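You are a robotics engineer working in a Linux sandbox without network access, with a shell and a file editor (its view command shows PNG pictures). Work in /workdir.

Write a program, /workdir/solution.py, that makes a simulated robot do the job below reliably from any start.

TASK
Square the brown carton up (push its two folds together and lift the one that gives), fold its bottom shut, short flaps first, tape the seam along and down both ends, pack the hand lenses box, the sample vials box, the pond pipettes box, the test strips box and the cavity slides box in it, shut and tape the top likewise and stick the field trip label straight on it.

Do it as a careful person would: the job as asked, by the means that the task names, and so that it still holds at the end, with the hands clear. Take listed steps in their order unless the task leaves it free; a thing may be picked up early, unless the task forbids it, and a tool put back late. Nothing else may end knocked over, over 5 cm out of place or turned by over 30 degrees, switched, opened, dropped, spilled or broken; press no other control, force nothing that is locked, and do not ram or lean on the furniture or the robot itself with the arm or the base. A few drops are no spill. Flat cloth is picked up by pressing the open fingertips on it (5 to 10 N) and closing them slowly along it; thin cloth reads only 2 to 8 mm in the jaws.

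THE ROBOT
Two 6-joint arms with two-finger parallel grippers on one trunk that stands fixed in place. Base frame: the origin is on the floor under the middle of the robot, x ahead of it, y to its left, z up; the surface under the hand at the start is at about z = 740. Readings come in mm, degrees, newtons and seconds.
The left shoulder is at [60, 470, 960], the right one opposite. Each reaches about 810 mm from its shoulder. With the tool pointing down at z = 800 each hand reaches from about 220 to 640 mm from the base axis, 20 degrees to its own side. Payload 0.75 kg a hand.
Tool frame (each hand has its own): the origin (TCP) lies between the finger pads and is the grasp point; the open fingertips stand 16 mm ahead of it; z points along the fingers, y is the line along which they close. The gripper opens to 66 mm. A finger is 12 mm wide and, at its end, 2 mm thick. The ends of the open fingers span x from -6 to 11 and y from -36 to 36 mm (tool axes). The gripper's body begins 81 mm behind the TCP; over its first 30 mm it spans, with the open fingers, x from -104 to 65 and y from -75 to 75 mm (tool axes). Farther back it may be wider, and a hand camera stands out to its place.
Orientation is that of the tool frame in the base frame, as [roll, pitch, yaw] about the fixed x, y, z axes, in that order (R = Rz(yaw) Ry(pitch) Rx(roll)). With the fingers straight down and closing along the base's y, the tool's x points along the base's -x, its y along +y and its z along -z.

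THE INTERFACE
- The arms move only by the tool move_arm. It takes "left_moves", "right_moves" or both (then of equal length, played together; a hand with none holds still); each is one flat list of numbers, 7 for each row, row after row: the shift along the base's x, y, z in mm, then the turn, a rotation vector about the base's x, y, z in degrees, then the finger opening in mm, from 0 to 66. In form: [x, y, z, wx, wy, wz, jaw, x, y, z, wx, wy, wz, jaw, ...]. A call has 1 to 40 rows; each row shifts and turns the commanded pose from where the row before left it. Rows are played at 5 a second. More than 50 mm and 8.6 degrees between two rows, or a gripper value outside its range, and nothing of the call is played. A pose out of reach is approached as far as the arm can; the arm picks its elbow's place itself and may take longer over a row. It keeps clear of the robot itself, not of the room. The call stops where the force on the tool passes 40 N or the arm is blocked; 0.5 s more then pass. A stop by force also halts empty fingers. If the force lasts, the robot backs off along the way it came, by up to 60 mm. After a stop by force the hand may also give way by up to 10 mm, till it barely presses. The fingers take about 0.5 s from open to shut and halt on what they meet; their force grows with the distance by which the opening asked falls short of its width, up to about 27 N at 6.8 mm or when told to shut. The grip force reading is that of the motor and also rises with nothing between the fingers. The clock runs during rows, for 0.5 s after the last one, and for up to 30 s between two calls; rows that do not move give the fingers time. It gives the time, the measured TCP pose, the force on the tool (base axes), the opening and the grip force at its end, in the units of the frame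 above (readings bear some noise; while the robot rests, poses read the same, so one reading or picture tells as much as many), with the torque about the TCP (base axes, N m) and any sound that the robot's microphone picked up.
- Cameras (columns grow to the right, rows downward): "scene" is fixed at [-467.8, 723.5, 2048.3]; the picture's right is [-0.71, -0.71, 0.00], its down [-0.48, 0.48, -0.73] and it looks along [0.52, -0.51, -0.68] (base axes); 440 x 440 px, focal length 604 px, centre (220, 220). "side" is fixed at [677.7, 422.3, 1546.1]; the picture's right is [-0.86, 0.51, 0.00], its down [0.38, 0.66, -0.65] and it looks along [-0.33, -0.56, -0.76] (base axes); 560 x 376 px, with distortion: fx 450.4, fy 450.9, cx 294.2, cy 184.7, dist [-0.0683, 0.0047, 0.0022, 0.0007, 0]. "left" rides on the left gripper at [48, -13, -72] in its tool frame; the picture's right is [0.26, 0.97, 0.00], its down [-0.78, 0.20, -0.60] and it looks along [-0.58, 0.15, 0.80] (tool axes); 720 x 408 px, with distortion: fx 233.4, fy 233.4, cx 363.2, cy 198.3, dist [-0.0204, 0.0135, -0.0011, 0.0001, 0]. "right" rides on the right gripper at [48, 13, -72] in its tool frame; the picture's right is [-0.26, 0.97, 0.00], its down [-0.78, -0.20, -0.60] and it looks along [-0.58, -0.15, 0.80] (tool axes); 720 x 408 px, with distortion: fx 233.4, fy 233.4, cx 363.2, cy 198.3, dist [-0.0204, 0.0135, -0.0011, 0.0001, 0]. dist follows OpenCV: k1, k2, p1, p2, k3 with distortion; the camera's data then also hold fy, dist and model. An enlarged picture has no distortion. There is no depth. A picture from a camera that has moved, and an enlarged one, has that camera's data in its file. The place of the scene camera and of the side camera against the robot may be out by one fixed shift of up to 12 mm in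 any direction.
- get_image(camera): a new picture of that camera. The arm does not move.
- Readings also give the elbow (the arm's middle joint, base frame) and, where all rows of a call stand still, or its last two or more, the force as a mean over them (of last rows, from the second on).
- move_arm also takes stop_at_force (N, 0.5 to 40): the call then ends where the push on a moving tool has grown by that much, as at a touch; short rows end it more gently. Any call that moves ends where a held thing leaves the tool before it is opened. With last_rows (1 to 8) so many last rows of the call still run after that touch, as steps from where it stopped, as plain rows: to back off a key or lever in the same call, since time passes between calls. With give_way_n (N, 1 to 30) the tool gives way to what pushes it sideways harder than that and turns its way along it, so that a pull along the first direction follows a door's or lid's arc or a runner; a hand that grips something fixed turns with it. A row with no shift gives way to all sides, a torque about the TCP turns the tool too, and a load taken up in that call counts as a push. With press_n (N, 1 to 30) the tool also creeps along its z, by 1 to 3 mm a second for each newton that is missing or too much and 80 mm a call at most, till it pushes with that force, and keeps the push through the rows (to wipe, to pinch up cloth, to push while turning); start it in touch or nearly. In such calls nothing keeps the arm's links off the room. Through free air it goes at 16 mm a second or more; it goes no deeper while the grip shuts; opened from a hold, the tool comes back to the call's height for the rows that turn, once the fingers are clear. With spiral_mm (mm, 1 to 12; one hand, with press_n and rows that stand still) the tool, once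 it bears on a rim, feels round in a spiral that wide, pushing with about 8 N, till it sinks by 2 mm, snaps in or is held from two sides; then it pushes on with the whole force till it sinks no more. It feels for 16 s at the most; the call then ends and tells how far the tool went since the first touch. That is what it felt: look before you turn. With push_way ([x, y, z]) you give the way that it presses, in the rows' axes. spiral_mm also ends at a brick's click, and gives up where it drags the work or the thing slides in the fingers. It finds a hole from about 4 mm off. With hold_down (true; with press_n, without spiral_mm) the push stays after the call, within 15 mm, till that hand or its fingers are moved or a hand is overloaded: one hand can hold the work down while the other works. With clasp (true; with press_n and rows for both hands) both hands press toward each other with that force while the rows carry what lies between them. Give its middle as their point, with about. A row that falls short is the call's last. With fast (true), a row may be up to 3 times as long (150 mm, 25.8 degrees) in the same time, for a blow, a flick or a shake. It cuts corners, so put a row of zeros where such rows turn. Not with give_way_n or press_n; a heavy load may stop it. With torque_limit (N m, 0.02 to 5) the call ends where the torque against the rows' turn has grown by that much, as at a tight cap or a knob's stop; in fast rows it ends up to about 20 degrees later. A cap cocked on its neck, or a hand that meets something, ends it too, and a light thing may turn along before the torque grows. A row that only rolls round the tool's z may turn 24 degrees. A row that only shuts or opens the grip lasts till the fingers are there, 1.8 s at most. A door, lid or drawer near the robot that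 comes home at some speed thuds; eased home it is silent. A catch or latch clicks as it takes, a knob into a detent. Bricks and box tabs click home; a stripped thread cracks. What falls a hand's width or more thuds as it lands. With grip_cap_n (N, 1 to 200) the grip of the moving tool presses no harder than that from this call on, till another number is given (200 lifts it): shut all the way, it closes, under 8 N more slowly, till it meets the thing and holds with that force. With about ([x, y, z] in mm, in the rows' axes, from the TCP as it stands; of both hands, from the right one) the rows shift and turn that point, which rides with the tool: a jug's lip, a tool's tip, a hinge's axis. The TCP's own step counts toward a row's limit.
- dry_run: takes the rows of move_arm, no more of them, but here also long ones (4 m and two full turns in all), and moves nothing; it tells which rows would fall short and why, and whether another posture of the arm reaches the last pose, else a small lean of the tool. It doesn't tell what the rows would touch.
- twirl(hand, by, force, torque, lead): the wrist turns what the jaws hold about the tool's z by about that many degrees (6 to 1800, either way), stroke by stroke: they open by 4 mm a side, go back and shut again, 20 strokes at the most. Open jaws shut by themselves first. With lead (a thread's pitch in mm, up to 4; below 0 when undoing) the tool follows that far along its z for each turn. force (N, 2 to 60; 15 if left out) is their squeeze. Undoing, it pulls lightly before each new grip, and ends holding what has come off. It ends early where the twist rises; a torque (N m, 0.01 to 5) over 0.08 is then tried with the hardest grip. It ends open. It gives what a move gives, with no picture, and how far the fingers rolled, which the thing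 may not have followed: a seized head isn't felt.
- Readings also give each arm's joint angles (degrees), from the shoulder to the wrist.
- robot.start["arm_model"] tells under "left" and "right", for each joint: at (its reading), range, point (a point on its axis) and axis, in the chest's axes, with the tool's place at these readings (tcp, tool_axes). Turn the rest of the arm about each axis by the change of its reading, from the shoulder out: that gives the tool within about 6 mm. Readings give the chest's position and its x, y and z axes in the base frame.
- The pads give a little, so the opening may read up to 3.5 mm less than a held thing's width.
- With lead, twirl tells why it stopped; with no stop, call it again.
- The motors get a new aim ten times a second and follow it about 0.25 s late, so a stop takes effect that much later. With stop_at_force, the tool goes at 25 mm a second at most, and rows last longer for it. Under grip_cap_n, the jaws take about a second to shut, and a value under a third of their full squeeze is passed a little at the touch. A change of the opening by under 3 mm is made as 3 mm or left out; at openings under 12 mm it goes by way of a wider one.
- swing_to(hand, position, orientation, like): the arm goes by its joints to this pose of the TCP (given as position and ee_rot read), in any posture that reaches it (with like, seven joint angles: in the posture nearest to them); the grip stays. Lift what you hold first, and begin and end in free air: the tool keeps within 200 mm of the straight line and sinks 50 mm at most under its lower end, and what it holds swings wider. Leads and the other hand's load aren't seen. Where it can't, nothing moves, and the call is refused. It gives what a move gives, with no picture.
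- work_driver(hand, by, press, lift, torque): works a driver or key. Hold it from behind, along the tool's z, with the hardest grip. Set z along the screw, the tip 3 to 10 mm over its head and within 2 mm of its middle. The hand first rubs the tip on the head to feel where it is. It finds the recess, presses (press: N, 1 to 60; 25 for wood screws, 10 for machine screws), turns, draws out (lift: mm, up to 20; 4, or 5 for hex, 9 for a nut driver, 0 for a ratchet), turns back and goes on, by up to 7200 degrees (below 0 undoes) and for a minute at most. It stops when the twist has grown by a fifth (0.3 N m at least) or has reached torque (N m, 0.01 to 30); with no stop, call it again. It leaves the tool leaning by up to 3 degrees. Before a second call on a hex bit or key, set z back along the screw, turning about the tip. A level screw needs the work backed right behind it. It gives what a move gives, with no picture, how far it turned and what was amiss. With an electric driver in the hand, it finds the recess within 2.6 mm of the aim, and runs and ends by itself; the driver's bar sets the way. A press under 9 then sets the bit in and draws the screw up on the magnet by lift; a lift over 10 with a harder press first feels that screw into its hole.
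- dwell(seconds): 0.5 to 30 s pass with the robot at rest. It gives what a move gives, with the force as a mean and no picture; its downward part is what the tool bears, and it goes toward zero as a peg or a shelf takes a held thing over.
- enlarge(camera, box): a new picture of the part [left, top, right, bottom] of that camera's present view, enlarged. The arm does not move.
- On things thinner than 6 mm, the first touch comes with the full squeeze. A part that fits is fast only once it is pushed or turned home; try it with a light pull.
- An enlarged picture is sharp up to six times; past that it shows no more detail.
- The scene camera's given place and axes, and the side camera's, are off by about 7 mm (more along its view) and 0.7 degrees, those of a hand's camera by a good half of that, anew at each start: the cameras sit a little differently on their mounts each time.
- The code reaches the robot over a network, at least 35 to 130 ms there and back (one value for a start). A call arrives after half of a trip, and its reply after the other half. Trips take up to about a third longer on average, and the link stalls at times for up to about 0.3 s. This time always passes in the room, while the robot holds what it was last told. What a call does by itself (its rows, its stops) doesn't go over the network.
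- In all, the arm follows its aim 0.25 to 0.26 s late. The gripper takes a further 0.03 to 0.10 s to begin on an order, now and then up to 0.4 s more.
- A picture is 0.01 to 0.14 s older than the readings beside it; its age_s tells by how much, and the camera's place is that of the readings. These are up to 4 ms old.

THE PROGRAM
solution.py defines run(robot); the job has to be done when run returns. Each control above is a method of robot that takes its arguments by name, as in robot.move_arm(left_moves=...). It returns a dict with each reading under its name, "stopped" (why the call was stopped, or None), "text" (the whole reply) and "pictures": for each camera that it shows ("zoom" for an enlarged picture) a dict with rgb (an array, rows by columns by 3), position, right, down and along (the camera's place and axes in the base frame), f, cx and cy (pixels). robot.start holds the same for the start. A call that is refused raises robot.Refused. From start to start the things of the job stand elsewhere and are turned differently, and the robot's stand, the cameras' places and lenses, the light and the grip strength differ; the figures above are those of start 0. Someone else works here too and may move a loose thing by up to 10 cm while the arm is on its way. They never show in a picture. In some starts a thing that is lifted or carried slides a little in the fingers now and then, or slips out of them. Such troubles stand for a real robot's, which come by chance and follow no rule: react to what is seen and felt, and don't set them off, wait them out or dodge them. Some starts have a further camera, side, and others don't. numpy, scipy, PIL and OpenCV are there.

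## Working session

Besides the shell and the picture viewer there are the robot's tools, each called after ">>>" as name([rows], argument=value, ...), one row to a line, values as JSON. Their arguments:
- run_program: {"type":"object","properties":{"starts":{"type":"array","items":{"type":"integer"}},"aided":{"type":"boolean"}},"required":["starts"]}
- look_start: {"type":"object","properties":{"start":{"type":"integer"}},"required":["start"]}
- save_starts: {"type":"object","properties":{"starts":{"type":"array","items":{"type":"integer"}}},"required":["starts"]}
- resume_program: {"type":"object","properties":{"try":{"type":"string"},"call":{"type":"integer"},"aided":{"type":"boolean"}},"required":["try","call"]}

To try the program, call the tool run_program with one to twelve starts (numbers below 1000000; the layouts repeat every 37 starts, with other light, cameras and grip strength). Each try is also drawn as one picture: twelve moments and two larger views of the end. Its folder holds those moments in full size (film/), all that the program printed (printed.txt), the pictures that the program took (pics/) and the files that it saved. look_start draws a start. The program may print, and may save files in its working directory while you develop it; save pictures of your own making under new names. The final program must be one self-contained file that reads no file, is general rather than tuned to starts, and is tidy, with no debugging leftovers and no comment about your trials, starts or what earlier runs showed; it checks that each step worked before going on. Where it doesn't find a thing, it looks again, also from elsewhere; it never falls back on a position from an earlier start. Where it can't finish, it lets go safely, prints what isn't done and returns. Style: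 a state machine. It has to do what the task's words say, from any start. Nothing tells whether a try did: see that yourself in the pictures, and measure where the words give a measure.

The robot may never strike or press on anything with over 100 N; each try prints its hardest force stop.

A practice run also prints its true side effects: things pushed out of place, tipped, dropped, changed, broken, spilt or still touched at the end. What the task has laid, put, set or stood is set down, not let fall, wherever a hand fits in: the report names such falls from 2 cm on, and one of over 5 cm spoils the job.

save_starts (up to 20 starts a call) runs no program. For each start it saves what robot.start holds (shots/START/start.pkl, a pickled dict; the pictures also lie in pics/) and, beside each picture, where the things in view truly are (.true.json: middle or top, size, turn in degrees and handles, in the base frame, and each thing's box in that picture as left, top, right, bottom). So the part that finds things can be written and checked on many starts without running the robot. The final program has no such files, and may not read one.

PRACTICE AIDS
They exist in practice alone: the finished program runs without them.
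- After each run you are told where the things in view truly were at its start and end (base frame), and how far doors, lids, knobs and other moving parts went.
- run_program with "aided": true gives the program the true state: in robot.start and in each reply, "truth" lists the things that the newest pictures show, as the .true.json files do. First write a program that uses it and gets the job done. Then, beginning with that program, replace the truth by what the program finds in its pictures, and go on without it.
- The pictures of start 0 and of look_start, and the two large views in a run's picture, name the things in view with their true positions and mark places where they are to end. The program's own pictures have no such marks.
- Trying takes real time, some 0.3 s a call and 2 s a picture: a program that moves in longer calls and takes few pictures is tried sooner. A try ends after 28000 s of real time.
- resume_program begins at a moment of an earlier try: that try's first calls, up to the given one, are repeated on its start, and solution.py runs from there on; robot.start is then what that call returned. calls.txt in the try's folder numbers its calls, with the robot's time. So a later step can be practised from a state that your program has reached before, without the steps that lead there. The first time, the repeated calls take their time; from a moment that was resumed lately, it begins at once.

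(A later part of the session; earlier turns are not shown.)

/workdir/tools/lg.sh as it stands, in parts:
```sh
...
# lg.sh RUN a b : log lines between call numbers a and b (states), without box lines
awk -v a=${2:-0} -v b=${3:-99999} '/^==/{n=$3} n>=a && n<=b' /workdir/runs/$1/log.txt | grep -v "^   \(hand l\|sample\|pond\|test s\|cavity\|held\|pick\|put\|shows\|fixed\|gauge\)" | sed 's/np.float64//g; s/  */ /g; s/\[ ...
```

```bash
cd /workdir; sed -n 430,860p src/job.py
```

```text
    def clear(self, zone, but=None):
        """Moves the boxes that lie in a zone to free places."""
        for name in self.nearest_first():
            if name != but and clearance(apply(self.boxes[name], skin(-BOXES[name] / 2, BOXES[name] / 2)), [zone]) < 0:
                self.shift_box(name, self.free_places(name))

    def pack_boxes(self):
        """Packs one box; the left hand first brings it to where the right one can take it upright."""
        name = next((name for name in BOXES if name in self.boxes), None)
        if name is None:
            self.park(*HANDS)
            return "fold_short_flaps"

        def plan(T):
            places = [packed(self.carton.rim, name) @ pose(rot(Z, turn)) for turn in (0, 180)]
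            return self.plan_carry("right", name, T, places, packing=True)

        if not plan(self.boxes[name]):
            relay = vec(max(self.edge + 42, 270), 70, TABLE + BOXES[name][2] / 2)
            self.clear(block(pose(None, relay), (-58, -70, -30), (58, 70, 30)), but=name)
            spots = [pose(rot(Z, yaw), relay + (x, y, 0)) for x, y in ((0, 0), (0, -8), (0, 10), (-10, 0)) for yaw in (85, 110, 60)]
            self.shift_box(name, [T @ pose(rot(Z, turn)) for T in spots if plan(T) for turn in (0, 180)])
        if not plan(self.boxes[name]):
            raise Trouble(f"the right hand cannot take the {name} box")
        grab, held, place = plan(self.boxes[name])
        self.park("left")
        self.take_box("right", name, grab, held)
        place = inverse(self.carton.rim) @ place
        self.set_box("right", self.confirm_carton() @ place, 125.0)
        self.measure_carton()
        if not self.eyes.box_shows(name, self.boxes[name]):
            raise Trouble(f"the {name} box does not show in the carton")
        self.packed[name] = self.boxes.pop(name)
        self.done.add(f"pack the {name} box")
        peek(self)  # dev
        return "pack_boxes"

    # Shutting the upper end

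    def fold_short_flaps(self):
        """Folds both short flaps in, and leaves the right fingers standing between their edges to hold them."""
        if self.misplaced():
            return "bring_back"
        rig, flaps = self.rig, self.carton.upper
        left, right = flaps["left"], flaps["right"]
        w, shares = np.interp(flaps["far"], [-45, 0], [33, 19]), np.linspace(0, 1, 10)

        def arcs(B):
            return ([on_left_flap(B, a, force=np.interp(a - left, [0, 20], [0, 5])) for a in left + shares * (93 - left)],
                    [on_right_flap(B, a, w, force=np.interp(a - right, [0, 20], [0, 4.5])) for a in right + shares * (93 - right)])

        B = self.carton.rim
        lefts, rights = arcs(B)
        self.begin("left", [on_left_flap(B, left, 45)] + lefts, 30.0)
        self.begin("right", [shifted(on_right_flap(B, right, w, 14), 50 * Z)] + rights + [wedge(B, OPEN / 2, -36, w=w)], OPEN)
        B = self.confirm_carton()
        lefts, rights = arcs(B)
        rig.move(left=on_left_flap(B, left, 6), right=on_right_flap(B, right, w, 6), step=15, hold=1)
        rig.settle(*HANDS)
        rig.move(left=lefts, right=rights, step=9, hold=1)
        B = self.measure_carton(self.carton.folded(left=100, right=100))
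        rig.move(right=[wedge(B, u, z, -5 * Z, w) for u, z in ((42, -16), (31, -24), (31, -35))], step=5, hold=1)
        depth = apply(inverse(B) @ rig.right.pose, FINGERTIP)[2]
        log("   tip", apply(inverse(B) @ rig.right.pose, FINGERTIP))  # dev
        if depth > -22:
            raise Trouble("the short flaps do not go down")
        B = self.measure_carton()
        rig.move(right=wedge(B, OPEN / 2, -31, -4 * Z, w), step=4, hold=1)
        self.exits["right"] = [(54, [wedge(B, OPEN / 2, z, w=w) for z in (-20, 100)])]
        rig.move(left=[on_left_flap(B, 85, 10), shifted(on_left_flap(B, 60, 50), 40 * Z)], step=15)
        self.measure_carton()
        self.busy.add("right")
        return "fold_near_flap"

    def pinch_long_flap(self, hand, angle):
        B = self.carton.rim
        self.begin(hand, [on_long_flap(hand, B, angle, 150, 65)] + [on_long_flap(hand, B, a) for a in (angle, 30, 78)], 44.0)
        self.rig.move(**{hand: [on_long_flap(hand, B, angle, 125), on_long_flap(hand, B, angle)]}, step=20, hold=1)
        self.rig.settle(hand, tries=1, within=1.5)
        width = self.rig.grip(hand, SHUT, grip_cap_n=FULL_GRIP_N)
        log("   pinch", hand, width)  # dev
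        if width < 1:
            raise Trouble("the long flap is not in the jaws")
        self.exits[hand] = [(SHUT, [on_long_flap(hand, B, a) for a in (68, 58, 48)]),
                            (24, [on_long_flap(hand, B, 48, 130), shifted(on_long_flap(hand, B, 48, 150), 40 * Z)])]

    def fold_near_flap(self):
        """Folds the near long flap over the short ones: by its edge while the carton is light, else by a push."""
        rig, B, near = self.rig, self.carton.rim, self.carton.upper["near"]
        w, wedged = np.interp(self.carton.upper["far"], [-45, 0], [36, 24]), "right" in self.busy
        if self.carton.end == "bottom":
            self.pinch_long_flap("left", near)
            arc = [on_long_flap("left", B, a) for a in np.linspace(near, 78, 8)[1:]]
        else:
            arc = [on_near_flap(B, a, force=np.interp(a - near, [0, 20], [0, 4.5])) for a in np.linspace(near, 90, 11)]
            self.begin("left", [shifted(on_near_flap(B, near, 22), 60 * Z)] + arc, SHUT)
            rig.move(left=on_near_flap(B, near, 14), step=20)
        if wedged:
            rig.move(right=wedge(B, OPEN / 2, -29, -4 * Z, w, 12), step=4, turn=2)
        rig.move(left=arc, step=8, hold=1)
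        self.carton = self.carton.folded(near=78, left=88, right=88)
        peek(self)  # dev
        if wedged:
            rig.move(right=wedge(B, OPEN / 2, -20, w=w), jaw={"right": 54}, step=3)
            self.exits["right"] = [(54, wedge(B, OPEN / 2, 100, w=w))]
            self.leave("right")
        self.busy.clear()
        self.measure_carton(flaps=25.0)
        if self.carton.upper["near"] < 50:
            raise Trouble("the near flap does not lie over the short ones")
        return "fold_far_flap"

    def fold_far_flap(self):
        rig, B, far = self.rig, self.carton.rim, self.carton.upper["far"]
        self.pinch_long_flap("right", far)
        rig.move(right=[on_long_flap("right", B, a) for a in np.linspace(far, 78, 11)[1:]], step=10, hold=1)
        if "left" in self.exits:
            self.leave("left")
        else:
            rig.move(left=shifted(rig.left.pose, 70 * Z), step=15)
        self.carton = self.carton.folded(near=45, far=45)
        self.begin("left", [holding_down(B, 12, z) for z in (65, 0)], SHUT)
        rig.move(left=holding_down(B, 12, 12, -4 * Z), step=10)
        del self.exits["right"]
        rig.grip("right", 10)
        rig.move(right=on_long_flap("right", B, 78, 150), step=10)
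        rig.move(left=holding_down(B, 12, 0, -12 * Z), right=shifted(on_long_flap("right", B, 78, 170), 90 * Z), step=20, hold=1)
        return "check_flaps"

    def hold_flaps(self):
        """Presses both long flaps down where they have sprung up."""
        B = self.carton.rim
        self.begin("left", [holding_down(B, 24, z) for z in (60, 25)], SHUT)
        B = self.confirm_carton(flaps=0.0)
        self.rig.move(left=[holding_down(B, 24, 25), holding_down(B, 12, 10), holding_down(B, 12, 0, -12 * Z)], step=10, hold=1)
        return "check_flaps"

    def check_flaps(self):
        self.busy.add("left")
        B = self.measure_carton(self.carton.with_flaps((90, 90, 90, 90)), flaps=25.0)
        proud = self.rig.left.pose[2, 3] - holding_down(B, 12)[2, 3]
        log("   proud", proud)  # dev
        if proud > 8 or self.carton.upper["far"] < 65:
            self.done.discard(f"fold the {self.carton.end} shut")
            raise Trouble("the flaps do not lie flat")
        self.carton = self.carton.with_flaps((90, 90, 90, 90))
        self.done.add(f"fold the {self.carton.end} shut")
        return "fetch_gun"

    # The tape

    @property
    def hold(self):
        """The gun's pose in the right tool frame, but for its play between the pads."""
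        return gun_in_hand(*(self.hang * (1, 0, 1, 1, 1)))

    def watch_gun(self, unsure=False):
        if abs(self.rig.right.width - 22) > 4:
            raise Trouble("the gun has left the jaws")
        hang = self.eyes.gun_in_hand(self.hang, unsure)
        if hang is not None:
            self.hang, self.load["right"] = hang, apply(gun_in_hand(*hang), GUN_SKIN)
        elif unsure:
            raise Trouble("the gun does not show in the jaws")

    def lift_gun(self, rearward):
        """Lifts the gun about its nose with a light grip, so that it swings in the jaws till it hangs well for taping."""
        rig = self.rig

        def way(G):
            G, back = G @ pose(None, -rearward * X), max(G[0, 3] - 370, 60)
            return [*(lifting_gun(G, 0, lift=z) for z in (110, 40, 2)), *(lifting_gun(G, a, a / 3) for a in range(10, 61, 10)),
                    lifting_gun(G, 60, 20, 32), *(lifting_gun(G, 60, lean, 110, back) for lean in (24, 32, 40, 48))]

        self.begin("right", way(self.gun), 45.0)
        self.gun = self.find_level("gun", self.gun)
        poses = way(self.gun)
        self.begin("right", poses, 45.0)
        rig.move(right=poses[1:3], step=20, hold=1)
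        rig.settle("right", tries=1, within=2.0)
        if abs(rig.grip("right", SHUT, rows=6, grip_cap_n=GUN_SWING_N) - 22) > 3:
            raise Trouble("the gun's handle is not in the jaws")
        self.hang = vec(14, 0, 0, 0, 0)
        rig.move(right=poses[3:9], step=20, turn=3)
        rig.move(right=poses[9], step=5)
        rig.move(right=poses[10], step=12, turn=2)
        for T in poses[11:]:
            rig.move(right=T, turn=1.5, hold=3)
            self.watch_gun(unsure=True)
            if self.hang[0] > 17:
                break
        rig.grip("right", SHUT, rows=6, grip_cap_n=FULL_GRIP_N)
        self.watch_gun()

    def fetch_gun(self):
        for rearward in (4, 8, 6):
            self.lift_gun(rearward)
            if 12 < self.hang[0] < 33:
                return "tape_left_wall"
            self.return_gun()
        raise Trouble("the gun does not hang well in the jaws")

    def gun_at(self, u, z, rake, push=0.0, way=0.0):
        """The gun with its roller at (u, z), and its push: toward the right, turned down by `way` degrees."""
        B = self.carton.rim
        return gun_on_seam(B, u, z, rake), B[:3, :3] @ rot(Y, way) @ X * (push + self.firmer * (push > 0))

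    def roll(self, *stops, step=8, braced=False):
        """Takes the roller through such stops, and trims the commands that follow by what it misses of the last."""
        rig, B = self.rig, self.carton.rim
        guns = [self.gun_at(*stop) for stop in stops]
        against = [bracing(B, force=np.linalg.norm(force)) for _, force in guns] if braced else None
        rig.move(left=against, right=[carrying_gun(shifted(G, self.trim), self.hold, force) for G, force in guns],
                 step=step, turn=4, hold=1)
        (G, force), roller = guns[-1], apply(self.hold, GUN_ROLLER)
        miss = apply(holding_gun(G, self.hold, force), roller) - apply(rig.right.pose, roller)
        log("   miss", B[:3, :3].T @ miss, B[:3, :3].T @ self.trim, self.firmer, end=" ")  # dev
        trace_gun(self, stops[-1], B)  # dev
        miss -= force * (miss @ force) / max(force @ force, 1e-6)
        if np.linalg.norm(miss) > 22:
            raise Trouble("something holds the tape gun up")
        self.trim = np.clip(self.trim + 0.7 * miss, -14, 14)

    def lay_tape(self, *stops, **how):
        """Rolls to each stop, and presses harder at the last one till the tape is heard to take."""
        self.rig.sounds.clear()
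        DEV["heard"] = 0  # dev
        for stop in stops:
            self.roll(stop, **how)
        while "rip" not in self.rig.sounds and self.firmer < 3:
            self.firmer += 1
            self.roll(stops[-1], **how)

    def hover(self, *stops, **how):
        """Takes the roller through free air, and trims its place at the last stop."""
        self.firmer = min(self.tries["check_tape", len(self.done)], 2)
        self.roll(*stops, **how)
        self.roll(stops[-1])

    def tape_left_wall(self):
        """Sets the roller on the left wall, rolls it up and sets it on the seam."""
        rig, end, top = self.rig, ROLLER_END, ROLLER_TOP
        self.trim = 25 * self.carton.rim[:3, 1]
        over = [self.gun_at(*stop) for stop in ((190, 55, 62), (0, 70, 55), (-90, 60, 55))]
        rig.move(right=[carrying_gun(shifted(G, self.trim), self.hold, force) for G, force in over], step=24, turn=4)
        self.trim = np.zeros(3)
        self.roll((-end - 25, 25, 64), (-end - 22, -20, 78), step=24)
        self.watch_gun(unsure=True)
        B = self.confirm_carton(flaps=0.0)
        self.hover((-end - 10, -46, 83), step=10)
        if self.carton.end == "bottom":
            rig.move(left=holding_down(B, 12, 0, vec(-2, 0, -19)))
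        self.lay_tape((-end, -46, 83, 6), step=3)
        self.roll((-end, -46, 83, 6))
        self.lay_tape((-end, -26, 81, 6), (-end, -6, 78, 6), step=4)
        self.hover((-end - 3, 0, 78), (-end - 2, top + 6, 77), (-106, top + 9, 76), (-91, top + 8, 75), step=6)
        self.lay_tape((-90, top, 75, 9, 90), step=4)
        self.watch_gun()
        u, w, z = apply(inverse(self.measure_carton(flaps=0.0)) @ rig.right.pose @ gun_in_hand(*self.hang), GUN_ROLLER)
        log("   roller", u, w, z)  # dev
        if u < -106 or abs(w) > 16 or z > top + 10:
            raise Trouble("the roller does not stand on the seam")
        return "tape_seam"

    def tape_seam(self):
        """Rolls the tape along the seam, while the left hand holds the carton beside it."""
        rig, B = self.rig, self.carton.rim
        rig.move(left=[holding_down(B, 12, 0, -3 * Z), holding_down(B, 12, 20), holding_down(B, -48, 25),
                       holding_down(B, -48, 0, -12 * Z)], step=12, hold=1)
        for u, rake, push in ((-65, 67, 10), (-40, 58, 10), (-10, 48, 9.5), (20, 39, 9), (48, 29, 9), (74, 18, 8)):
            self.lay_tape((u, ROLLER_TOP, rake, push, 90))
        rig.move(left=[holding_down(B, -48, 0, -3 * Z), holding_down(B, -48, 45)])
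        return "tape_right_wall"

    def tape_right_wall(self):
        """Rolls the tape to the seam's end and down the right wall, and cuts it there; the left hand backs the carton."""
        rig, end, top = self.rig, ROLLER_END, ROLLER_TOP
        self.begin("left", [bracing(self.carton.rim, off, z) for off, z in ((25, 60), (0, 0))], SHUT)
        self.watch_gun()
        B = self.confirm_carton(flaps=0.0)
        rig.move(left=[bracing(B, 20), bracing(B, 3)], step=15)
        self.lay_tape((97, top, 13, 8, 90), step=5)
        self.hover((100, top + 3, 12), (end + 2, top + 2, 12), (end + 9, top - 4, 12), step=6)
        self.roll((end + 8, -15, 13), step=6)
        self.lay_tape((end, -29, 16, 7, 180), step=3, braced=True)
        self.lay_tape((end, -51, 24, 7, 180), step=4, braced=True)
        for stop in ((end, -52, 40, 6, 180), (end, -54, 54, 4.5, 180), (end + 2, -54, 62, 4, 180)):
            self.roll(stop, braced=True)
        rig.move(left=bracing(B, 8), right=carrying_gun(gun_on_seam(B, end + 12, -52, 60), self.hold, 0 * Z), step=5)
        rig.move(left=[bracing(B, 20), bracing(B, 30, 60)], step=15, turn=4,
                 right=[carrying_gun(gun_on_seam(B, *stop), self.hold, 0 * Z) for stop in ((end + 30, -50, 60), (end + 60, 20, 70))])
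        self.busy.clear()
        return "put_gun_back"

    def return_gun(self):
        """Takes the gun away from the carton and lays it where it was, if it is still in the jaws."""
        rig, G = self.rig, self.gun
        lean = max(self.hang[0] + 20, 20)
        first = 90 + self.hang[0] - lean

        def lowering(angle, lift=0.0):
            T = lifting_gun(G, angle, lean * angle / first, lift)
            return shifted(T, -self.hang[3] * rot(G[:3, 1], angle) @ G[:3, 0])

        if clearance(apply(rig.right.goal @ self.hold, GUN_SKIN), self.things("gun")) < 25:
            with contextlib.suppress(Trouble):
                rig.move(right=shifted(rig.right.goal, 70 * Z), step=12)
        if abs(rig.right.width - 22) < 4:
            self.begin("right", [lowering(first, 70), lowering(first), lowering(0)], without=["gun"])
            rig.move(right=lowering(first, 14), step=16)
            rig.move(right=[lowering(a, 4) for a in np.linspace(first, 0, 8)], step=14, hold=1)
            rig.settle("right", tries=1, within=3.0)
            rig.grip("right", 45)
            rig.move(right=lowering(0, 110))
        self.hang = None
        self.load.pop("right", None)

    def put_gun_back(self):
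        self.return_gun()
        self.gun = self.find_level("gun", self.gun)
        return "check_tape"

    def check_tape(self):
        """Looks at both end walls and at the seam between them."""
        self.park("left")
        self.eyes.seen = []
        for hand in HANDS:
            self.begin(hand, [facing_end_wall(hand, self.carton.rim)], OPEN)
            self.eyes.glance(self.carton.rim[:3, 3], 360, keep=True)
        self.carton = self.eyes.carton(self.carton, flaps=0.0, doubt=5.0) or self.carton
        bare = self.eyes.bare_places(self.carton)
        if bare:
            raise Trouble("there is no tape on " + ", ".join(bare))
        self.done.add(f"tape the {self.carton.end}")
        return "turn_upright" if self.carton.end == "bottom" else "fetch_label"

    # The label

    def plan_label(self):
        """A hand, a grip and a side of the seam that serve at the feeder and on the carton."""
        B, fingers = self.carton.rim, hand_skin(LABEL_JAW)
        at_feeder, at_carton = self.things("label"), self.things()
        for grip in label_grips():
            taking = [round_label(self.label, grip, 45), round_label(self.label, grip), holding_label(self.label, grip, 85, 45)]
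            if min(clearance(apply(T, fingers), at_feeder) for T in taking) < 3:
                continue
            for hand, w in itertools.product(HANDS[::-1], (34, -34)):
                L = label_place(B, hand, w)
                laying = [holding_label(L, grip, 100), holding_label(L, grip), holding_label(L, grip, 40, 50)]
                pressing = [on_label(OTHER[hand], L, y, z) for y, z in ((90, 60), (-6, 0))]
                if (min(best_posture(*way)[1] for way in ((hand, taking), (hand, laying), (OTHER[hand], pressing))) > 3
                        and clearance(apply(laying[1], HAND_SKIN), at_carton) > 5):
                    return hand, grip, w
        raise Trouble("no hand can take the label")

    def fetch_label(self):
        """Pinches the end of the label that stands out from the feeder, and peels the label off."""
        rig = self.rig
        self.park(*HANDS)
        self.label = before = self.find_level("label", self.label)
        hand, grip, w = self.plan_label()
        log("   label plan", hand, w, grip[0], grip[1][:3, 2] * 10)  # dev
        self.begin(hand, [round_label(before, grip, back) for back in (45, 0)], LABEL_JAW)
        self.busy.add(hand)
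        self.label = L = self.find_level("label", before)
        if gap(before, L)[0] > 14:
            raise Trouble("the label is not where it was")
        rig.move(**{hand: [round_label(L, grip, back) for back in (20, 0)]}, step=8, hold=1)
        rig.settle(hand)
        rig.move(**{hand: holding_label(L, grip, 2)}, jaw={hand: 14}, step=4, hold=1)
        rig.grip(hand, SHUT, grip_cap_n=FULL_GRIP_N)
        peek_label(self, hand)  # dev
        rig.move(**{hand: [holding_label(L, grip, *at) for at in ((15, 2), (45, 20), (85, 45))]}, step=8)
        self.eyes.glance(L[:3, 3], 300)
        if self.eyes.label_at(L) is not None:
            raise Trouble("the label is still on the feeder")
        self.label_plan, self.load[hand] = (hand, grip, w), apply(inverse(grip[1]), skin(-LABEL_HALF - 12 * Z, LABEL_HALF))
        return "lay_label"

    def lay_label(self):
        """Lays the label on the carton, far end first."""
        rig, (hand, grip, w) = self.rig, self.label_plan
        L, other = label_place(self.carton.rim, hand, w), OTHER[hand]
        self.busy.add(hand)
        self.begin(hand, [holding_label(L, grip, height) for height in (100, 0)])
        self.begin(other, [on_label(other, L, y, z) for y, z in ((90, 60), (-6, 0))], SHUT)
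        L = label_place(self.confirm_carton(flaps=0.0), hand, w)
        pinch = self.find("label", lambda: self.eyes.label_in_hand(hand, grip[1]), rig.arms[hand].pose[:3, 3], 260)
        grip = grip[0], pinch
        self.begin(other, [on_label(other, L, y, z) for y, z in ((90, 60), (-6, 0))], SHUT)
        rig.move(**{hand: holding_label(L, grip, 75)}, step=10, hold=1)
        rig.settle(hand)
        rig.move(**{hand: [holding_label(L, grip, height) for height in (60, 45, 30, 15, 3)]}, step=4, hold=1)
        self.label_plan = hand, grip, w
        peek_label(self, hand)  # dev
        return "press_label"

    def dab(self, hand, L, places):
        for y in places:
            self.rig.move(**{hand: [self.rig.arms[hand].goal if y == places[0] else on_label(hand, L, y + 8, 10),
                                    on_label(hand, L, y, 10)]}, step=12)
            self.rig.move(**{hand: on_label(hand, L, y, force=8)}, step=5, hold=2)

    def press_label(self):
        """The other hand presses the label on and holds it while the fingers come free; they then press their end on."""
        rig, (hand, grip, w) = self.rig, self.label_plan
        L, other = label_place(self.carton.rim, hand, w), OTHER[hand]
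        self.label_plan, self.stuck = None, inverse(self.carton.rim) @ L
        del self.load[hand]
        self.dab(other, L, (42, 26, 10, -5))
        rig.grip(hand, 12)
        rig.move(**{hand: [holding_label(L, grip, 1, back) for back in (8, 36)]}, step=3, hold=1)
        rig.move(**{hand: holding_label(L, grip, 40, 50)}, step=8)
        peek_label(self, hand)  # dev
        rig.move(**{other: [on_label(other, L, -5, 10), on_label(other, L, 60, 60)]}, step=12)
        self.busy.clear()
        self.park(other)
        self.begin(hand, [on_label(hand, L, -10, z) for z in (50, 0)], SHUT)
        self.dab(hand, L, (-10, -26, -42))
        rig.move(**{hand: [on_label(hand, L, -42, z) for z in (10, 60)]}, step=12)
        return "check_label"

    def check_label(self):
        self.park(*HANDS)
        B = self.measure_carton(flaps=0.0)
        L = self.find("label", lambda: self.eyes.label_at(B @ self.stuck), B[:3, 3], 300)
        log("   label on carton", apply(inverse(B), L[:3, 3]), wrap(yaw_of(L) - yaw_of(B), 90))  # dev
        if abs(wrap(yaw_of(L) - yaw_of(B), 90)) < 5:
            self.done.add("stick the label on straight")
```

```bash
cd /workdir; cat src/worker.py src/moves.py
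```

```text
OTHER = dict(zip(HANDS, HANDS[::-1]))
FEEDER = (-62, -27, -80), (62, 96, 1)


class Worker:
    """Knows where the things are, looks for them, and moves the arms among them."""

    def __init__(self, rig, eyes):
        self.rig, self.eyes = rig, eyes
        self.carton, self.boxes, self.gun, self.label, self.edge = None, {}, None, None, None
        self.load, self.exits, self.busy = {}, {}, set()

    def box_blocks(self, *left_out):
        return [block(T, -BOXES[name] / 2, BOXES[name] / 2) for name, T in self.boxes.items() if name not in left_out]

    def things(self, *left_out):
        """The fixed and the loose things as obstacles."""
        blocks = FIXTURES + self.box_blocks(*left_out)
        if self.carton and "carton" not in left_out:
            blocks += self.carton.blocks()
        if self.gun is not None and "gun" not in left_out:
            blocks += [block(self.gun, *part) for part in GUN_PARTS]
        if self.label is not None:
            blocks.append(block(self.label, *FEEDER))
            if "label" not in left_out:
                blocks += moved(LABEL_WHOLE, self.label)
        return blocks

    def go(self, hand, joints, jaw=None, without=()):
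        arm, other = self.rig.arms[hand], self.rig.arms[OTHER[hand]]
        blocks = self.things(*without) + arm_blocks(other.hand, other.joints, other.width)
        on_tool = np.vstack([hand_skin(max(arm.width, jaw or 0)), self.load.get(hand, np.zeros((0, 3)))])
        way = find_way(hand, arm.goal_joints, joints, on_tool, blocks)
        arm.jaw = arm.jaw if jaw is None else float(jaw)
        self.rig.sweep({hand: way})

    def begin(self, hand, poses, jaw=None, without=()):
        """Brings a hand through free air to the first of these poses, in a posture that serves for all of them."""
        joints, spare = best_posture(hand, poses)
        if spare < -2:
            raise Trouble(f"the {hand} arm cannot reach {poses[0][:3, 3].round()}")
        self.go(hand, joints, jaw, without)

    def park(self, *hands):
        for hand in hands:
            if np.abs(self.rig.arms[hand].goal_joints - PARKED[hand]).max() > 3:
                self.go(hand, PARKED[hand])

    def look_out(self, hand, T):
        """Brings a hand to a pose that keeps well clear of everything, if it does."""
        joints, spare = best_posture(hand, [T])
        other = self.rig.arms[OTHER[hand]]
        blocks = self.things() + arm_blocks(other.hand, other.joints, other.width)
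        if spare < 3 or clearance(arm_skin(hand, joints, hand_skin(OPEN)), blocks) < 40:
            return False
        with contextlib.suppress(Trouble):
            self.go(hand, joints, OPEN)
            return True
        return False

    def find(self, name, finder, point, size, fresh=True):
        """What a finder makes of pictures from here or, failing that, from elsewhere."""
        if fresh:
            self.eyes.glance(point, size)
        found = finder()
        nearer = sorted(set(HANDS) - self.busy, key=lambda hand: np.linalg.norm(point - SHOULDER[hand]))
        outlooks = [(hand, T, point) for pair in zip(*(lookouts(hand, point) for hand in nearer)) for hand, T in zip(nearer, pair)]
        outlooks += [(hand, T, at) for hand in nearer for y in (150, 480) for at in [vec(420, SIDE[hand] * y, TABLE)]
                     for T in itertools.islice(lookouts(hand, at), 0, None, 3)]
        for hand, T, at in outlooks:
            if found is None and self.look_out(hand, T):
                log("   lookout", name, hand)  # dev
                self.eyes.glance(at, size + 300, keep=True)
                found = finder()
        if found is None:
            raise Trouble(f"the {name} is not to be seen")
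        return found

    def find_carton(self, *guesses, size=480, **doubts):
        def finder():
            return next(filter(None, (self.eyes.carton(guess, **doubts) for guess in guesses)), None)

        self.carton = guesses[0]
        self.carton = self.find("carton", finder, self.carton.pose[:3, 3], size)

    def measure_carton(self, guess=None, **doubts):
        """Measures the carton as well as can be while the hands stay where they are; gives its rim frame."""
        guess = guess or self.carton
        self.eyes.glance(guess.pose[:3, 3], 480)
        found = self.eyes.carton(guess, doubt=5.0, **doubts)
        if not (found or self.eyes.carton(guess, share=0.3, doubt=20.0, **doubts)):
            raise Trouble("the carton does not show where it should")
        self.carton = found or guess
        return self.carton.rim

    def confirm_carton(self, **doubts):
        """Looks again before the hands touch the carton; gives its rim frame."""
        distance, turn = gap(self.carton.rim, self.measure_carton(**doubts))
        if distance > 14 or turn > 6:
            raise Trouble("the carton is not where it was")
        return self.carton.rim

    def find_box(self, name, fresh=True):
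        guess = self.boxes.get(name)
        hiding = self.carton.blocks() + self.box_blocks(name)
        point = vec(400, 150, TABLE) if guess is None else guess[:3, 3]
        self.boxes[name] = self.find(name + " box", lambda: self.eyes.box(name, guess, hiding), point, 260, fresh)

    def find_level(self, kind, guess, fresh=True):
        point = np.append(np.mean(ANYWHERE[kind], axis=0), TABLE) if guess is None else guess[:3, 3]
        return self.find(kind, lambda: self.eyes.level_thing(kind, guess), point, {"gun": 400, "label": 200}[kind], fresh)

    def leave(self, hand):
        """Takes a hand out of the work by the way that was noted when it went in: jaw openings, each with its poses."""
        for jaw, poses in self.exits.pop(hand, ()):
            if jaw != self.rig.arms[hand].jaw:
                self.rig.grip(hand, jaw)
            self.rig.move(**{hand: poses}, step=10)

    def draw_back(self, hand):
        """Opens a hand a little and takes it away from the work: back along its fingers, unless they lie flat, and up."""
        arm = self.rig.arms[hand]
        with contextlib.suppress(Trouble):
            self.leave(hand)
        if arm.jaw < 10 and arm.width > 1:
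            with contextlib.suppress(Trouble):
                self.rig.grip(hand, min(arm.width + 14, OPEN), grip_cap_n=FULL_GRIP_N)
        flat = arm.width < 1 and arm.pose[2, 2] > -0.55
        for shift in (40 * Z if flat else 10 * Z - 50 * arm.pose[:3, 2], 70 * Z):
            if clearance(apply(arm.pose, hand_skin(arm.width)), self.things()) < 40:
                with contextlib.suppress(Trouble):
                    self.rig.move(**{hand: [arm.pose, shifted(arm.pose, shift)]}, step=12)


BOX_GRIP_N, GUN_SWING_N, FULL_GRIP_N, LABEL_JAW = 12, 15, 200, 32.0


def pushing(hand, T, force, point=FINGERTIP):
    """The command with which the hand stands at T and exerts this force at a point of its tool frame."""
    return loaded(hand, T, (np.asarray(force, float), apply(T, point)))


def on_flat_carton(F, z=0.0, force=0.0):
    """The open right fingertips, upright on the middle of the flat carton whose foot frame is F."""
    return pushing("right", F @ placed(frame(-Z, x=-Y), FINGERTIP, (82, 0, 2 * CARD + 6.5 + z)), -force * Z)


def chisel(hand, F, u, z, force=(0, 0, 0)):
    """A fingertip set against a fold of the lying carton, whose foot frame is F."""
    axes, tip = (aimed(0, 55, -90), FINGERTIP) if hand == "left" else (aimed(180, 55, 90), FINGERTIP - Y * OPEN / 2)
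    return pushing(hand, F @ placed(axes, tip, (u, -25, z)), F[:3, :3] @ force, tip)


def raised_fold(F, angle, push=0.0, bend=0.0, off=0.0):
    """The right fingertip in the fold that gives, at this angle of the end wall, pushing toward the other fold."""
    out, onward = rot(Y, -angle) @ X, rot(Y, -angle) @ Z
    u, _, z = vec(LONG / 2, 0, CARD) + out * (SHORT + off)
    toward = -unit(X * LONG + out * SHORT) if not bend else -out
    return chisel("right", F, u, z, toward * push + onward * bend)


def clasp(hand, C, grip, dip=0.0, force=0.0, off=0.0):
    """Both fingertips on an end wall of the carton, whose middle frame is C; grip is their place and roll."""
    v, w, roll = grip
    inward = -SIDE[hand] * X
    axes = rot(Z, SIDE[hand] * dip) @ frame(inward, x=-Y) @ rot(Z, SIDE[hand] * roll)
    T = C @ placed(axes, FINGERTIP, vec(0, v, w) - inward * (LONG / 2 + CARD + off))
    return pushing(hand, T, C[:3, :3] @ inward * force)


def on_flap_top(B, angle, radius=50.0):
    """The right jaws round the free edge of the upper left short flap; B is the rim frame."""
    return B @ pose(rot(Y, angle), (-LONG / 2 - 2, 0, -CARD)) @ placed(frame(-Z, x=-Y), FINGERTIP, (0, 0, radius))


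def on_left_flap(B, angle, off=0.0, force=0.0):
    """The left fingertips on the outer face of the upper left short flap."""
    flap = rot(Y, angle)
    at = vec(-LONG / 2 - 2, 0, -CARD) + flap @ vec(-2 - off, 0, 46)
    axes = aimed(0, np.interp(angle, [-50, 0, 90], [15, 25, 42]))
    return pushing("left", B @ placed(axes, FINGERTIP, at), B[:3, :3] @ flap @ X * force)


def wedge(B, u, z, force=(0, 0, 0), w=19.0, lean=5.0):
    """The open right fingers, upright between the short flaps, with the right tip at this place."""
    tip = FINGERTIP - Y * OPEN / 2
    return pushing("right", B @ placed(rot(X, -lean) @ frame(-Z, x=-Y), tip, (u, w, z)), B[:3, :3] @ force, tip)


def on_right_flap(B, angle, w, off=0.0, force=0.0):
    """The right tip of the wedge on the upper right short flap: on its free edge while that leans outward."""
    flap = rot(Y, -angle)
    point = vec(2 + off, 0, FLAP if angle < 0 else FLAP - 16)
    u, _, z = vec(LONG / 2 + 2, 0, -CARD - 18 * (angle < 0)) + flap @ point
    return wedge(B, u, z, rot(Y, -max(angle, 0)) @ X * -force, w)


def on_near_flap(B, angle, off=0.0, force=0.0):
    """The edge of the left fingers on the outer face of the near long flap."""
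    flap, edge = rot(X, -angle), FINGERTIP + 5 * X
    at = vec(0, -SHORT / 2 - 2, 0) + flap @ vec(-50, -2 - off, 58)
    return pushing("left", B @ placed(frame(heading(0, 45), x=Y), edge, at), B[:3, :3] @ flap @ Y * force, edge)


def on_long_flap(hand, B, angle, u=84.0, radius=52.0):
    """The jaws round the side edge of an upper long flap: the left hand's is the near one, the right hand's the far one."""
    hinge = B @ pose(rot(Z, 90 - 90 * SIDE[hand])) @ pose(rot(X, angle), (0, SHORT / 2 + 2, 0))
    return hinge @ placed(aimed(180, 15, 180), FINGERTIP, (u, 0, radius))


def holding_down(B, w, z=0.0, force=(0, 0, 0)):
    """The shut left fingers, lying flat on the shut flaps: across the seam as squarely as the arm can, or beside it."""
    u, yaws, dip = (-2, range(70, 63, -1), 22.5) if w > 0 else (-25, [28], 20)
    poses = [B @ placed(aimed(yaw, dip, 90), FINGERTIP, (u, w, CARD / 2 + 25 - dip + z)) for yaw in yaws]
    T = next((T for T in poses if best_posture("left", [T])[1] > 8), poses[-1])
    return pushing("left", T, B[:3, :3] @ force, vec(5, 0, -25))


def bracing(B, off=0.0, z=0.0, force=0.0):
    """The shut left fingers against the middle of the left wall."""
    T = B @ placed(aimed(0, 22), FINGERTIP, (-LONG / 2 - CARD - off, 0, z - 36))
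    return pushing("left", T, B[:3, :3] @ X * force)


def gun_in_hand(swing, pitch=0.0, twist=0.0, along=0.0, across=0.0):
    """The gun's pose in the tool frame: with a swing of -90 as it is picked up, with none along the fingers."""
    axes = frame(-Z, x=-X) @ rot(Z, pitch) @ rot(X, twist)
    return pose(rot(Y, 90 + swing), PINCH) @ placed(axes, GUN_GRIP - (along, 0, 12 + across), (0, 0, 0))


def gun_on_seam(B, u, z, rake):
    """The gun with its roller's middle at this place in the plane of the seam and its handle `rake` above level."""
    return B @ placed(frame(Y, x=rot(Y, -rake) @ -X), GUN_ROLLER, (u, 0, z))


def holding_gun(G, hold, force):
    """The hand that has the gun at G while its roller exerts this force; the gun gives a little in the jaws."""
    roller, middle, pivot = apply(G, [GUN_ROLLER, GUN_MASS_AT, GUN_GRIP])
    torque = G[:3, 2] @ (np.cross(roller - pivot, -force) + np.cross(middle - pivot, -GUN_WEIGHT * Z)) / 1000
    pitch = np.sign(torque) * np.interp(abs(torque), [0, 0.55, 0.85, 2.0], [0, 2.0, 5.8, 6.5])
    return G @ pose(None, GUN_GRIP) @ pose(rot(Z, -pitch)) @ pose(None, -GUN_GRIP) @ inverse(hold)


def carrying_gun(G, hold, force):
    """The command that brings the soft arm to that pose."""
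    roller, middle = apply(G, [GUN_ROLLER, GUN_MASS_AT])
    return loaded("right", holding_gun(G, hold, force), (GUN_WEIGHT * Z, middle), (force, roller))


def lifting_gun(G, angle, lean=0.0, lift=0.0, back=0.0):
    """The right hand on the handle of the gun that lies at G, raised about its nose by this angle and then lifted."""
    T = G @ inverse(gun_in_hand(-90))
    pinch = apply(G @ pose(rot(Y, angle), GUN_NOSE), apply(inverse(G) @ T, PINCH) - GUN_NOSE)
    return placed(rot(G[:3, 1], -lean) @ T[:3, :3], PINCH, pinch + lift * Z - back * G[:3, 0])


def in_flap(B, side, angle, force=0.0, lift=0.0):
    """A fingertip on the inner face of an upper flap that leans outward by this angle; the hand and its command."""
    hand, out, hinge, axes = {"left": ("left", -X, (-LONG / 2, 0, -CARD), aimed(10, 65)),
                              "right": ("right", X, (LONG / 2, 0, -CARD), aimed(170, 65)),
                              "near": ("left", -Y, (-25, -SHORT / 2, 0), aimed(35, 58)),
                              "far": ("right", Y, (-25, SHORT / 2, 0), aimed(200, 70))}[side]
    flap = rot(np.cross(Z, out), angle)
    return pushing(hand, B @ placed(axes, FINGERTIP, hinge + flap @ Z * 48 + Z * lift), B[:3, :3] @ flap @ out * force)


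def box_grips(size, upright=False):
    """Ways to take a box, the plainest first: the tool in the box's frame before and after the jaws have squared it."""
    def tool(twist, tip, lean, turn):
        axes = rot(Z, twist) @ rot(Y, lean) @ rot(X, tip) @ frame(-Z, x=X) @ rot(Z, turn)
        return placed(axes, FINGERTIP, (0, 0, size[2] / 2 - 14))

    twists, tips, leans = (np.union1d(a, np.negative(a)) for a in ((0, 12, 24, 32, 38), (0, 7, 14), (0, 15, 30, 42, 50)))
    ways = itertools.product(twists, tips, leans, (0, 180))
    for twist, tip, lean, turn in sorted(ways, key=lambda w: abs(w[0]) / 6 + abs(w[1]) / 4 + abs(w[2]) / 15):
        if upright and (tip or lean) or size[1] / np.cos(np.radians(twist)) + abs(twist) / 5 > 59:
            continue
        yield tool(twist, tip, lean, turn), tool(0, 0, lean, turn)


def box_pushes(T, size):
    """Ways of the shut left fingers that turn the box at T by a push on a long side, the shortest turn first."""
    out = heading(bearing("left", T[:3, 3]))
    across = T[:3, 1] * np.sign(T[:3, 1] @ out)
    farther = T[:3, 0] * np.sign(T[:3, 0] @ out)
    for most, along, dip, swerve in itertools.product((65, 35), (farther, -farther), (55, 47, 40), (0, 18, -18)):
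        pivot, axis = T[:3, 3] - 0.2 * size[0] * along, np.cross(along, across)
        arm = (0.7 * size[0] - 14) * along - size[1] / 2 * across
        angle = np.clip(np.degrees(np.arccos(along @ out)) - 20, 20, most)
        tips = [pivot + arm - 16 * across + 50 * Z, pivot + arm - 16 * across]
        tips += [pivot + rot(axis, a) @ arm for a in np.linspace(0, angle, 5)]
        yield [placed(aimed(bearing("left", at) + swerve, dip, 90), FINGERTIP, at) for at in tips + [tips[-1] - 15 * out + 50 * Z]]


def packed(B, name):
    """The place of a box in the carton whose rim frame is B."""
    u, w, floor = PACKING[name]
    return B @ pose(rot(Z, 90), (u, w, floor - WALL + BOXES[name][2] / 2))


def label_grips():
    """Ways to pinch the label's free end, the plainest first: how far that is bent up, and the tool in its frame."""
    ways = itertools.product((30, 38, 46, 54, 62), (0, 15, -15, 30, -30, 45, -45), (90, -90))
    for dip, swerve, roll in sorted(ways, key=lambda way: abs(way[0] - 44) / 8 + abs(way[1]) / 12):
        yield dip, placed(aimed(90 + swerve, 0, roll), FINGERTIP, LABEL_PINCH)


def label_place(B, hand, w):
    """Where the label is to lie, with its pinched end toward this hand's side; B is the rim frame."""
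    return B @ pose(rot(Z, 90 * SIDE[hand]), (0, w, CARD / 2 + 0.5))


def round_label(L, grip, back=0.0):
    """The open jaws round the free end of the label at L."""
    return placed(holding_label(L, grip)[:3, :3], FINGERTIP + back * Z, apply(L, LABEL_PINCH))


def holding_label(L, grip, height=0.0, back=0.0):
    """The hand on the bent-up end of the label, whose bend is so high over its place L and whose far end over its own."""
    dip, pinch = grip
    length = LABEL_HALF[1] - LABEL_BEND[1]
    drawn = length - np.sqrt(length ** 2 - min(height, length * np.sin(np.radians(dip + 6))) ** 2)
    return L @ placed(rot(X, -dip), LABEL_BEND, LABEL_BEND + (0, drawn - back, height)) @ pinch


def on_label(hand, L, y, z=0.0, force=0.0):
    """The shut fingers on the middle line of the label at L, coming from this hand's side."""
    T = placed(aimed(bearing(hand, L[:3, 3]) + 10 * SIDE[hand], 46, 90), FINGERTIP, apply(L, (0, y, z + 1)))
    return pushing(hand, T, -force * Z)


def lookouts(hand, point):
    """Poses from which a hand's camera has a point in sight beside the fingers."""
    for turn, dip, far in ((0, 60, 260), (30, 80, 260), (-30, 45, 300), (0, 40, 380)):
        yield placed(aimed(bearing(hand, point) + turn, dip), (-40, 0, far), point)


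def facing_end_wall(hand, B):
    """The hand with its camera on the end wall of its own side and on the seam."""
    return B @ pose(rot(Z, 90 - 90 * SIDE[hand])) @ placed(aimed(180, 48), (48, 13 * SIDE[hand], -72), (260, 0, 70))
```

```bash
cd /workdir; sed -n 1,45p runs/116_start22/log.txt | sed 's/np.float64//g; s/  */ /g' | cut -c1-200; sed -n 60,95p runs/116_start22/calls.txt | cut -c1-160
```

```text
== survey 0 t0
 cal 2438 0.19 0.93
 C #32 LRLRLR 1786 0.97 d0.3 ly [ 293.5 -279.8 -80.7 2. ] [0 0 0 0] | err [-0.9 2.2 -0. 0. ] [0 0 0 0] 
 hand lenses #32 LRLRLR 496 0.95 d0.5 [ 443.4 207.8 756. -114.2] | err [-0.6 0.8 0. -0.2] 
 sample vials #32 LRLRLR 723 0.95 d0.5 [542.9 72.1 757. 54.7] | err [-1.1 1.1 0. -0.3] 
 pond pipette #32 LRLRLR 743 0.97 d0.4 [549.9 -39.3 754. 9.4] | err [-1.1 1.7 0. 0.4] 
 test strips #32 LRLRLR 477 0.94 d0.6 [ 306.6 210.9 753. -144.5] | err [-1.4 1.9 0. 0.5] 
 cavity slide #32 LRLRLR 566 0.97 d0.5 [374.2 47.2 751. -44.5] | err [-1.8 0.2 0. 0.5] 
 red tape gun #32 LRLRLR 472 0.58 d0.6 [ 383.2 -597.3 769. 3.3] | err [-2.8 2.7 0. 0.3] 
 field trip l #32 LRLRLR 608 0.53 d0.6 [ 568.8 -147.5 817.6 -95.6] | err [-2.2 2.5 2.6 -0.6] 
 mat [ 347.2 -253.7 -0. 741. ] 1955 0.84 [0.3 0.3 0.1 0.2]
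 gauge -0.11 [-1.8 1.8 0. ]
 fixed scene [ 6.3 -6.2 -5. 8.2 4.2 -15.5] 667 0.78 [2.1 2.6 0.8 2.1 1.1 2.2]
 fixed side [-3.5 -2.3 0.5 7. -7.3 6.4] 908 0.87 [1.3 1.7 1.2 1.3 1. 1.5]
== clear_site 38 t0
 cavity slide #42 Lscsi 90 1.00 d0.9 [375.7 46.4 751. -44.1] | err [ 1.1 -2.3 0. 1. ] 
 pick cavity slides [-0.8 1.1 -2.3]
 held #48 L 44 0.92 d1.9 [-0.2 -1. 5.5 -0. -1.2 -0. ] | true [ 0.3 -3.2 3.9] 1
 put cavity slides [-2.1 1.6 -1.5]
 cavity slide #56 Lscsi 90 0.98 d0.9 [272.3 312.6 751. 143.4] | err [ 0.2 -1.3 0. 0.5] 
 sample vials #60 Lscsi 129 1.00 d0.8 [544. 71.8 757. 54.5] | err [ 1.4 -0.6 0. -0.4] 
 pick sample vials [ 0.6 -0.3 -0.1]
 held #67 L 57 0.92 d1.5 [-3.5 -2. 5.6 -0. 0.7 0. ] | true [-4.8 -1.2 3.1] 11
 put sample vials [-0.6 -1.1 -1.2]
 sample vials #75 Lscsi 145 0.98 d0.8 [474.1 308.6 757. 158. ] | err [ 0. 0.1 0. -0.9] 
 pond pipette #80 LRscsi 151 0.96 d0.7 [550.4 -39.9 754. 9.9] | err [ 0.9 -0.3 0. 1. ] 
 pick pond pipettes [-0.3 -4.3 5.3]
 held #87 L 38 0.64 d1.6 [-0. -0.3 7.9 -0. 14.2 -0. ] | true [ 0.3 -1.4 6.9] 1
90 t141 l p[289.1 426.5 775. ] e[ 0.6 -0.4 23.6] F[-1. -0. 4.] w38.1 stopped in row 5 (left hand): the force on the tool passed its limit at 52 N (the readings are from after the stop); the commanded 
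!! TROUBLE clear_site 90 a move fell short: stopped in row 5 (left hand): the force on the tool passed its limit at 52 N (the readings are from after the stop); the commanded pose is now the measured 
 PEEK 91 Bb=0 Bt=0 Bw=178 Fb=0 Rb=-0 Rt=-0 Rw=2
== take_stock 91 t0
!! TROUBLE take_stock 92 the left arm cannot reach [536. -42. 811.]
 PEEK 93 Bb=0 Bt=0 Bw=178 Rb=-0 Rt=-0 Rw=2
== take_stock 93 t0
!! TROUBLE take_stock 94 the left arm cannot reach [536. -42. 811.]
 PEEK 95 Bb=0 Bt=0 Bw=178 Rb=-0 Rt=-0 Rw=2
== take_stock 95 t0
!! TROUBLE take_stock 96 the left arm cannot reach [536. -42. 811.]
 PEEK 97 Bb=0 Bt=0 Bw=178 Rb=-0 Rt=-0 Rw=2
== take_stock 97 t0
!! TROUBLE take_stock 98 the left arm cannot reach [536. -42. 811.]
 PEEK 99 Bb=0 Bt=0 Bw=178 Rb=-0 Rt=-0 Rw=2
== take_stock 99 t0
!! TROUBLE take_stock 100 the left arm cannot reach [536. -42. 811.]
60 93.2 s enlarge
61 94.5 s move_arm
62 95.3 s move_arm
63 96.8 s move_arm
64 99.2 s move_arm
65 101.5 s move_arm
66 105.7 s move_arm
67 105.8 s get_image
68 107.1 s move_arm
69 107.9 s move_arm
70 110.3 s move_arm
71 111.7 s move_arm
72 113.1 s move_arm
73 113.2 s get_image
74 113.3 s enlarge
75 113.4 s enlarge
76 120.2 s move_arm
77 120.3 s get_image
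78 120.5 s enlarge
79 120.6 s enlarge
80 120.7 s enlarge
81 122.1 s move_arm
82 123.5 s move_arm
83 124.3 s move_arm
84 127.9 s move_arm
85 129.7 s move_arm
86 137.0 s move_arm
87 137.1 s get_image
88 138.8 s move_arm
89 139.6 s move_arm
90 141.2 s move_arm
91 141.3 s enlarge
92 143.7 s move_arm
93 143.8 s enlarge
94 144.6 s move_arm
95 144.7 s enlarge
```

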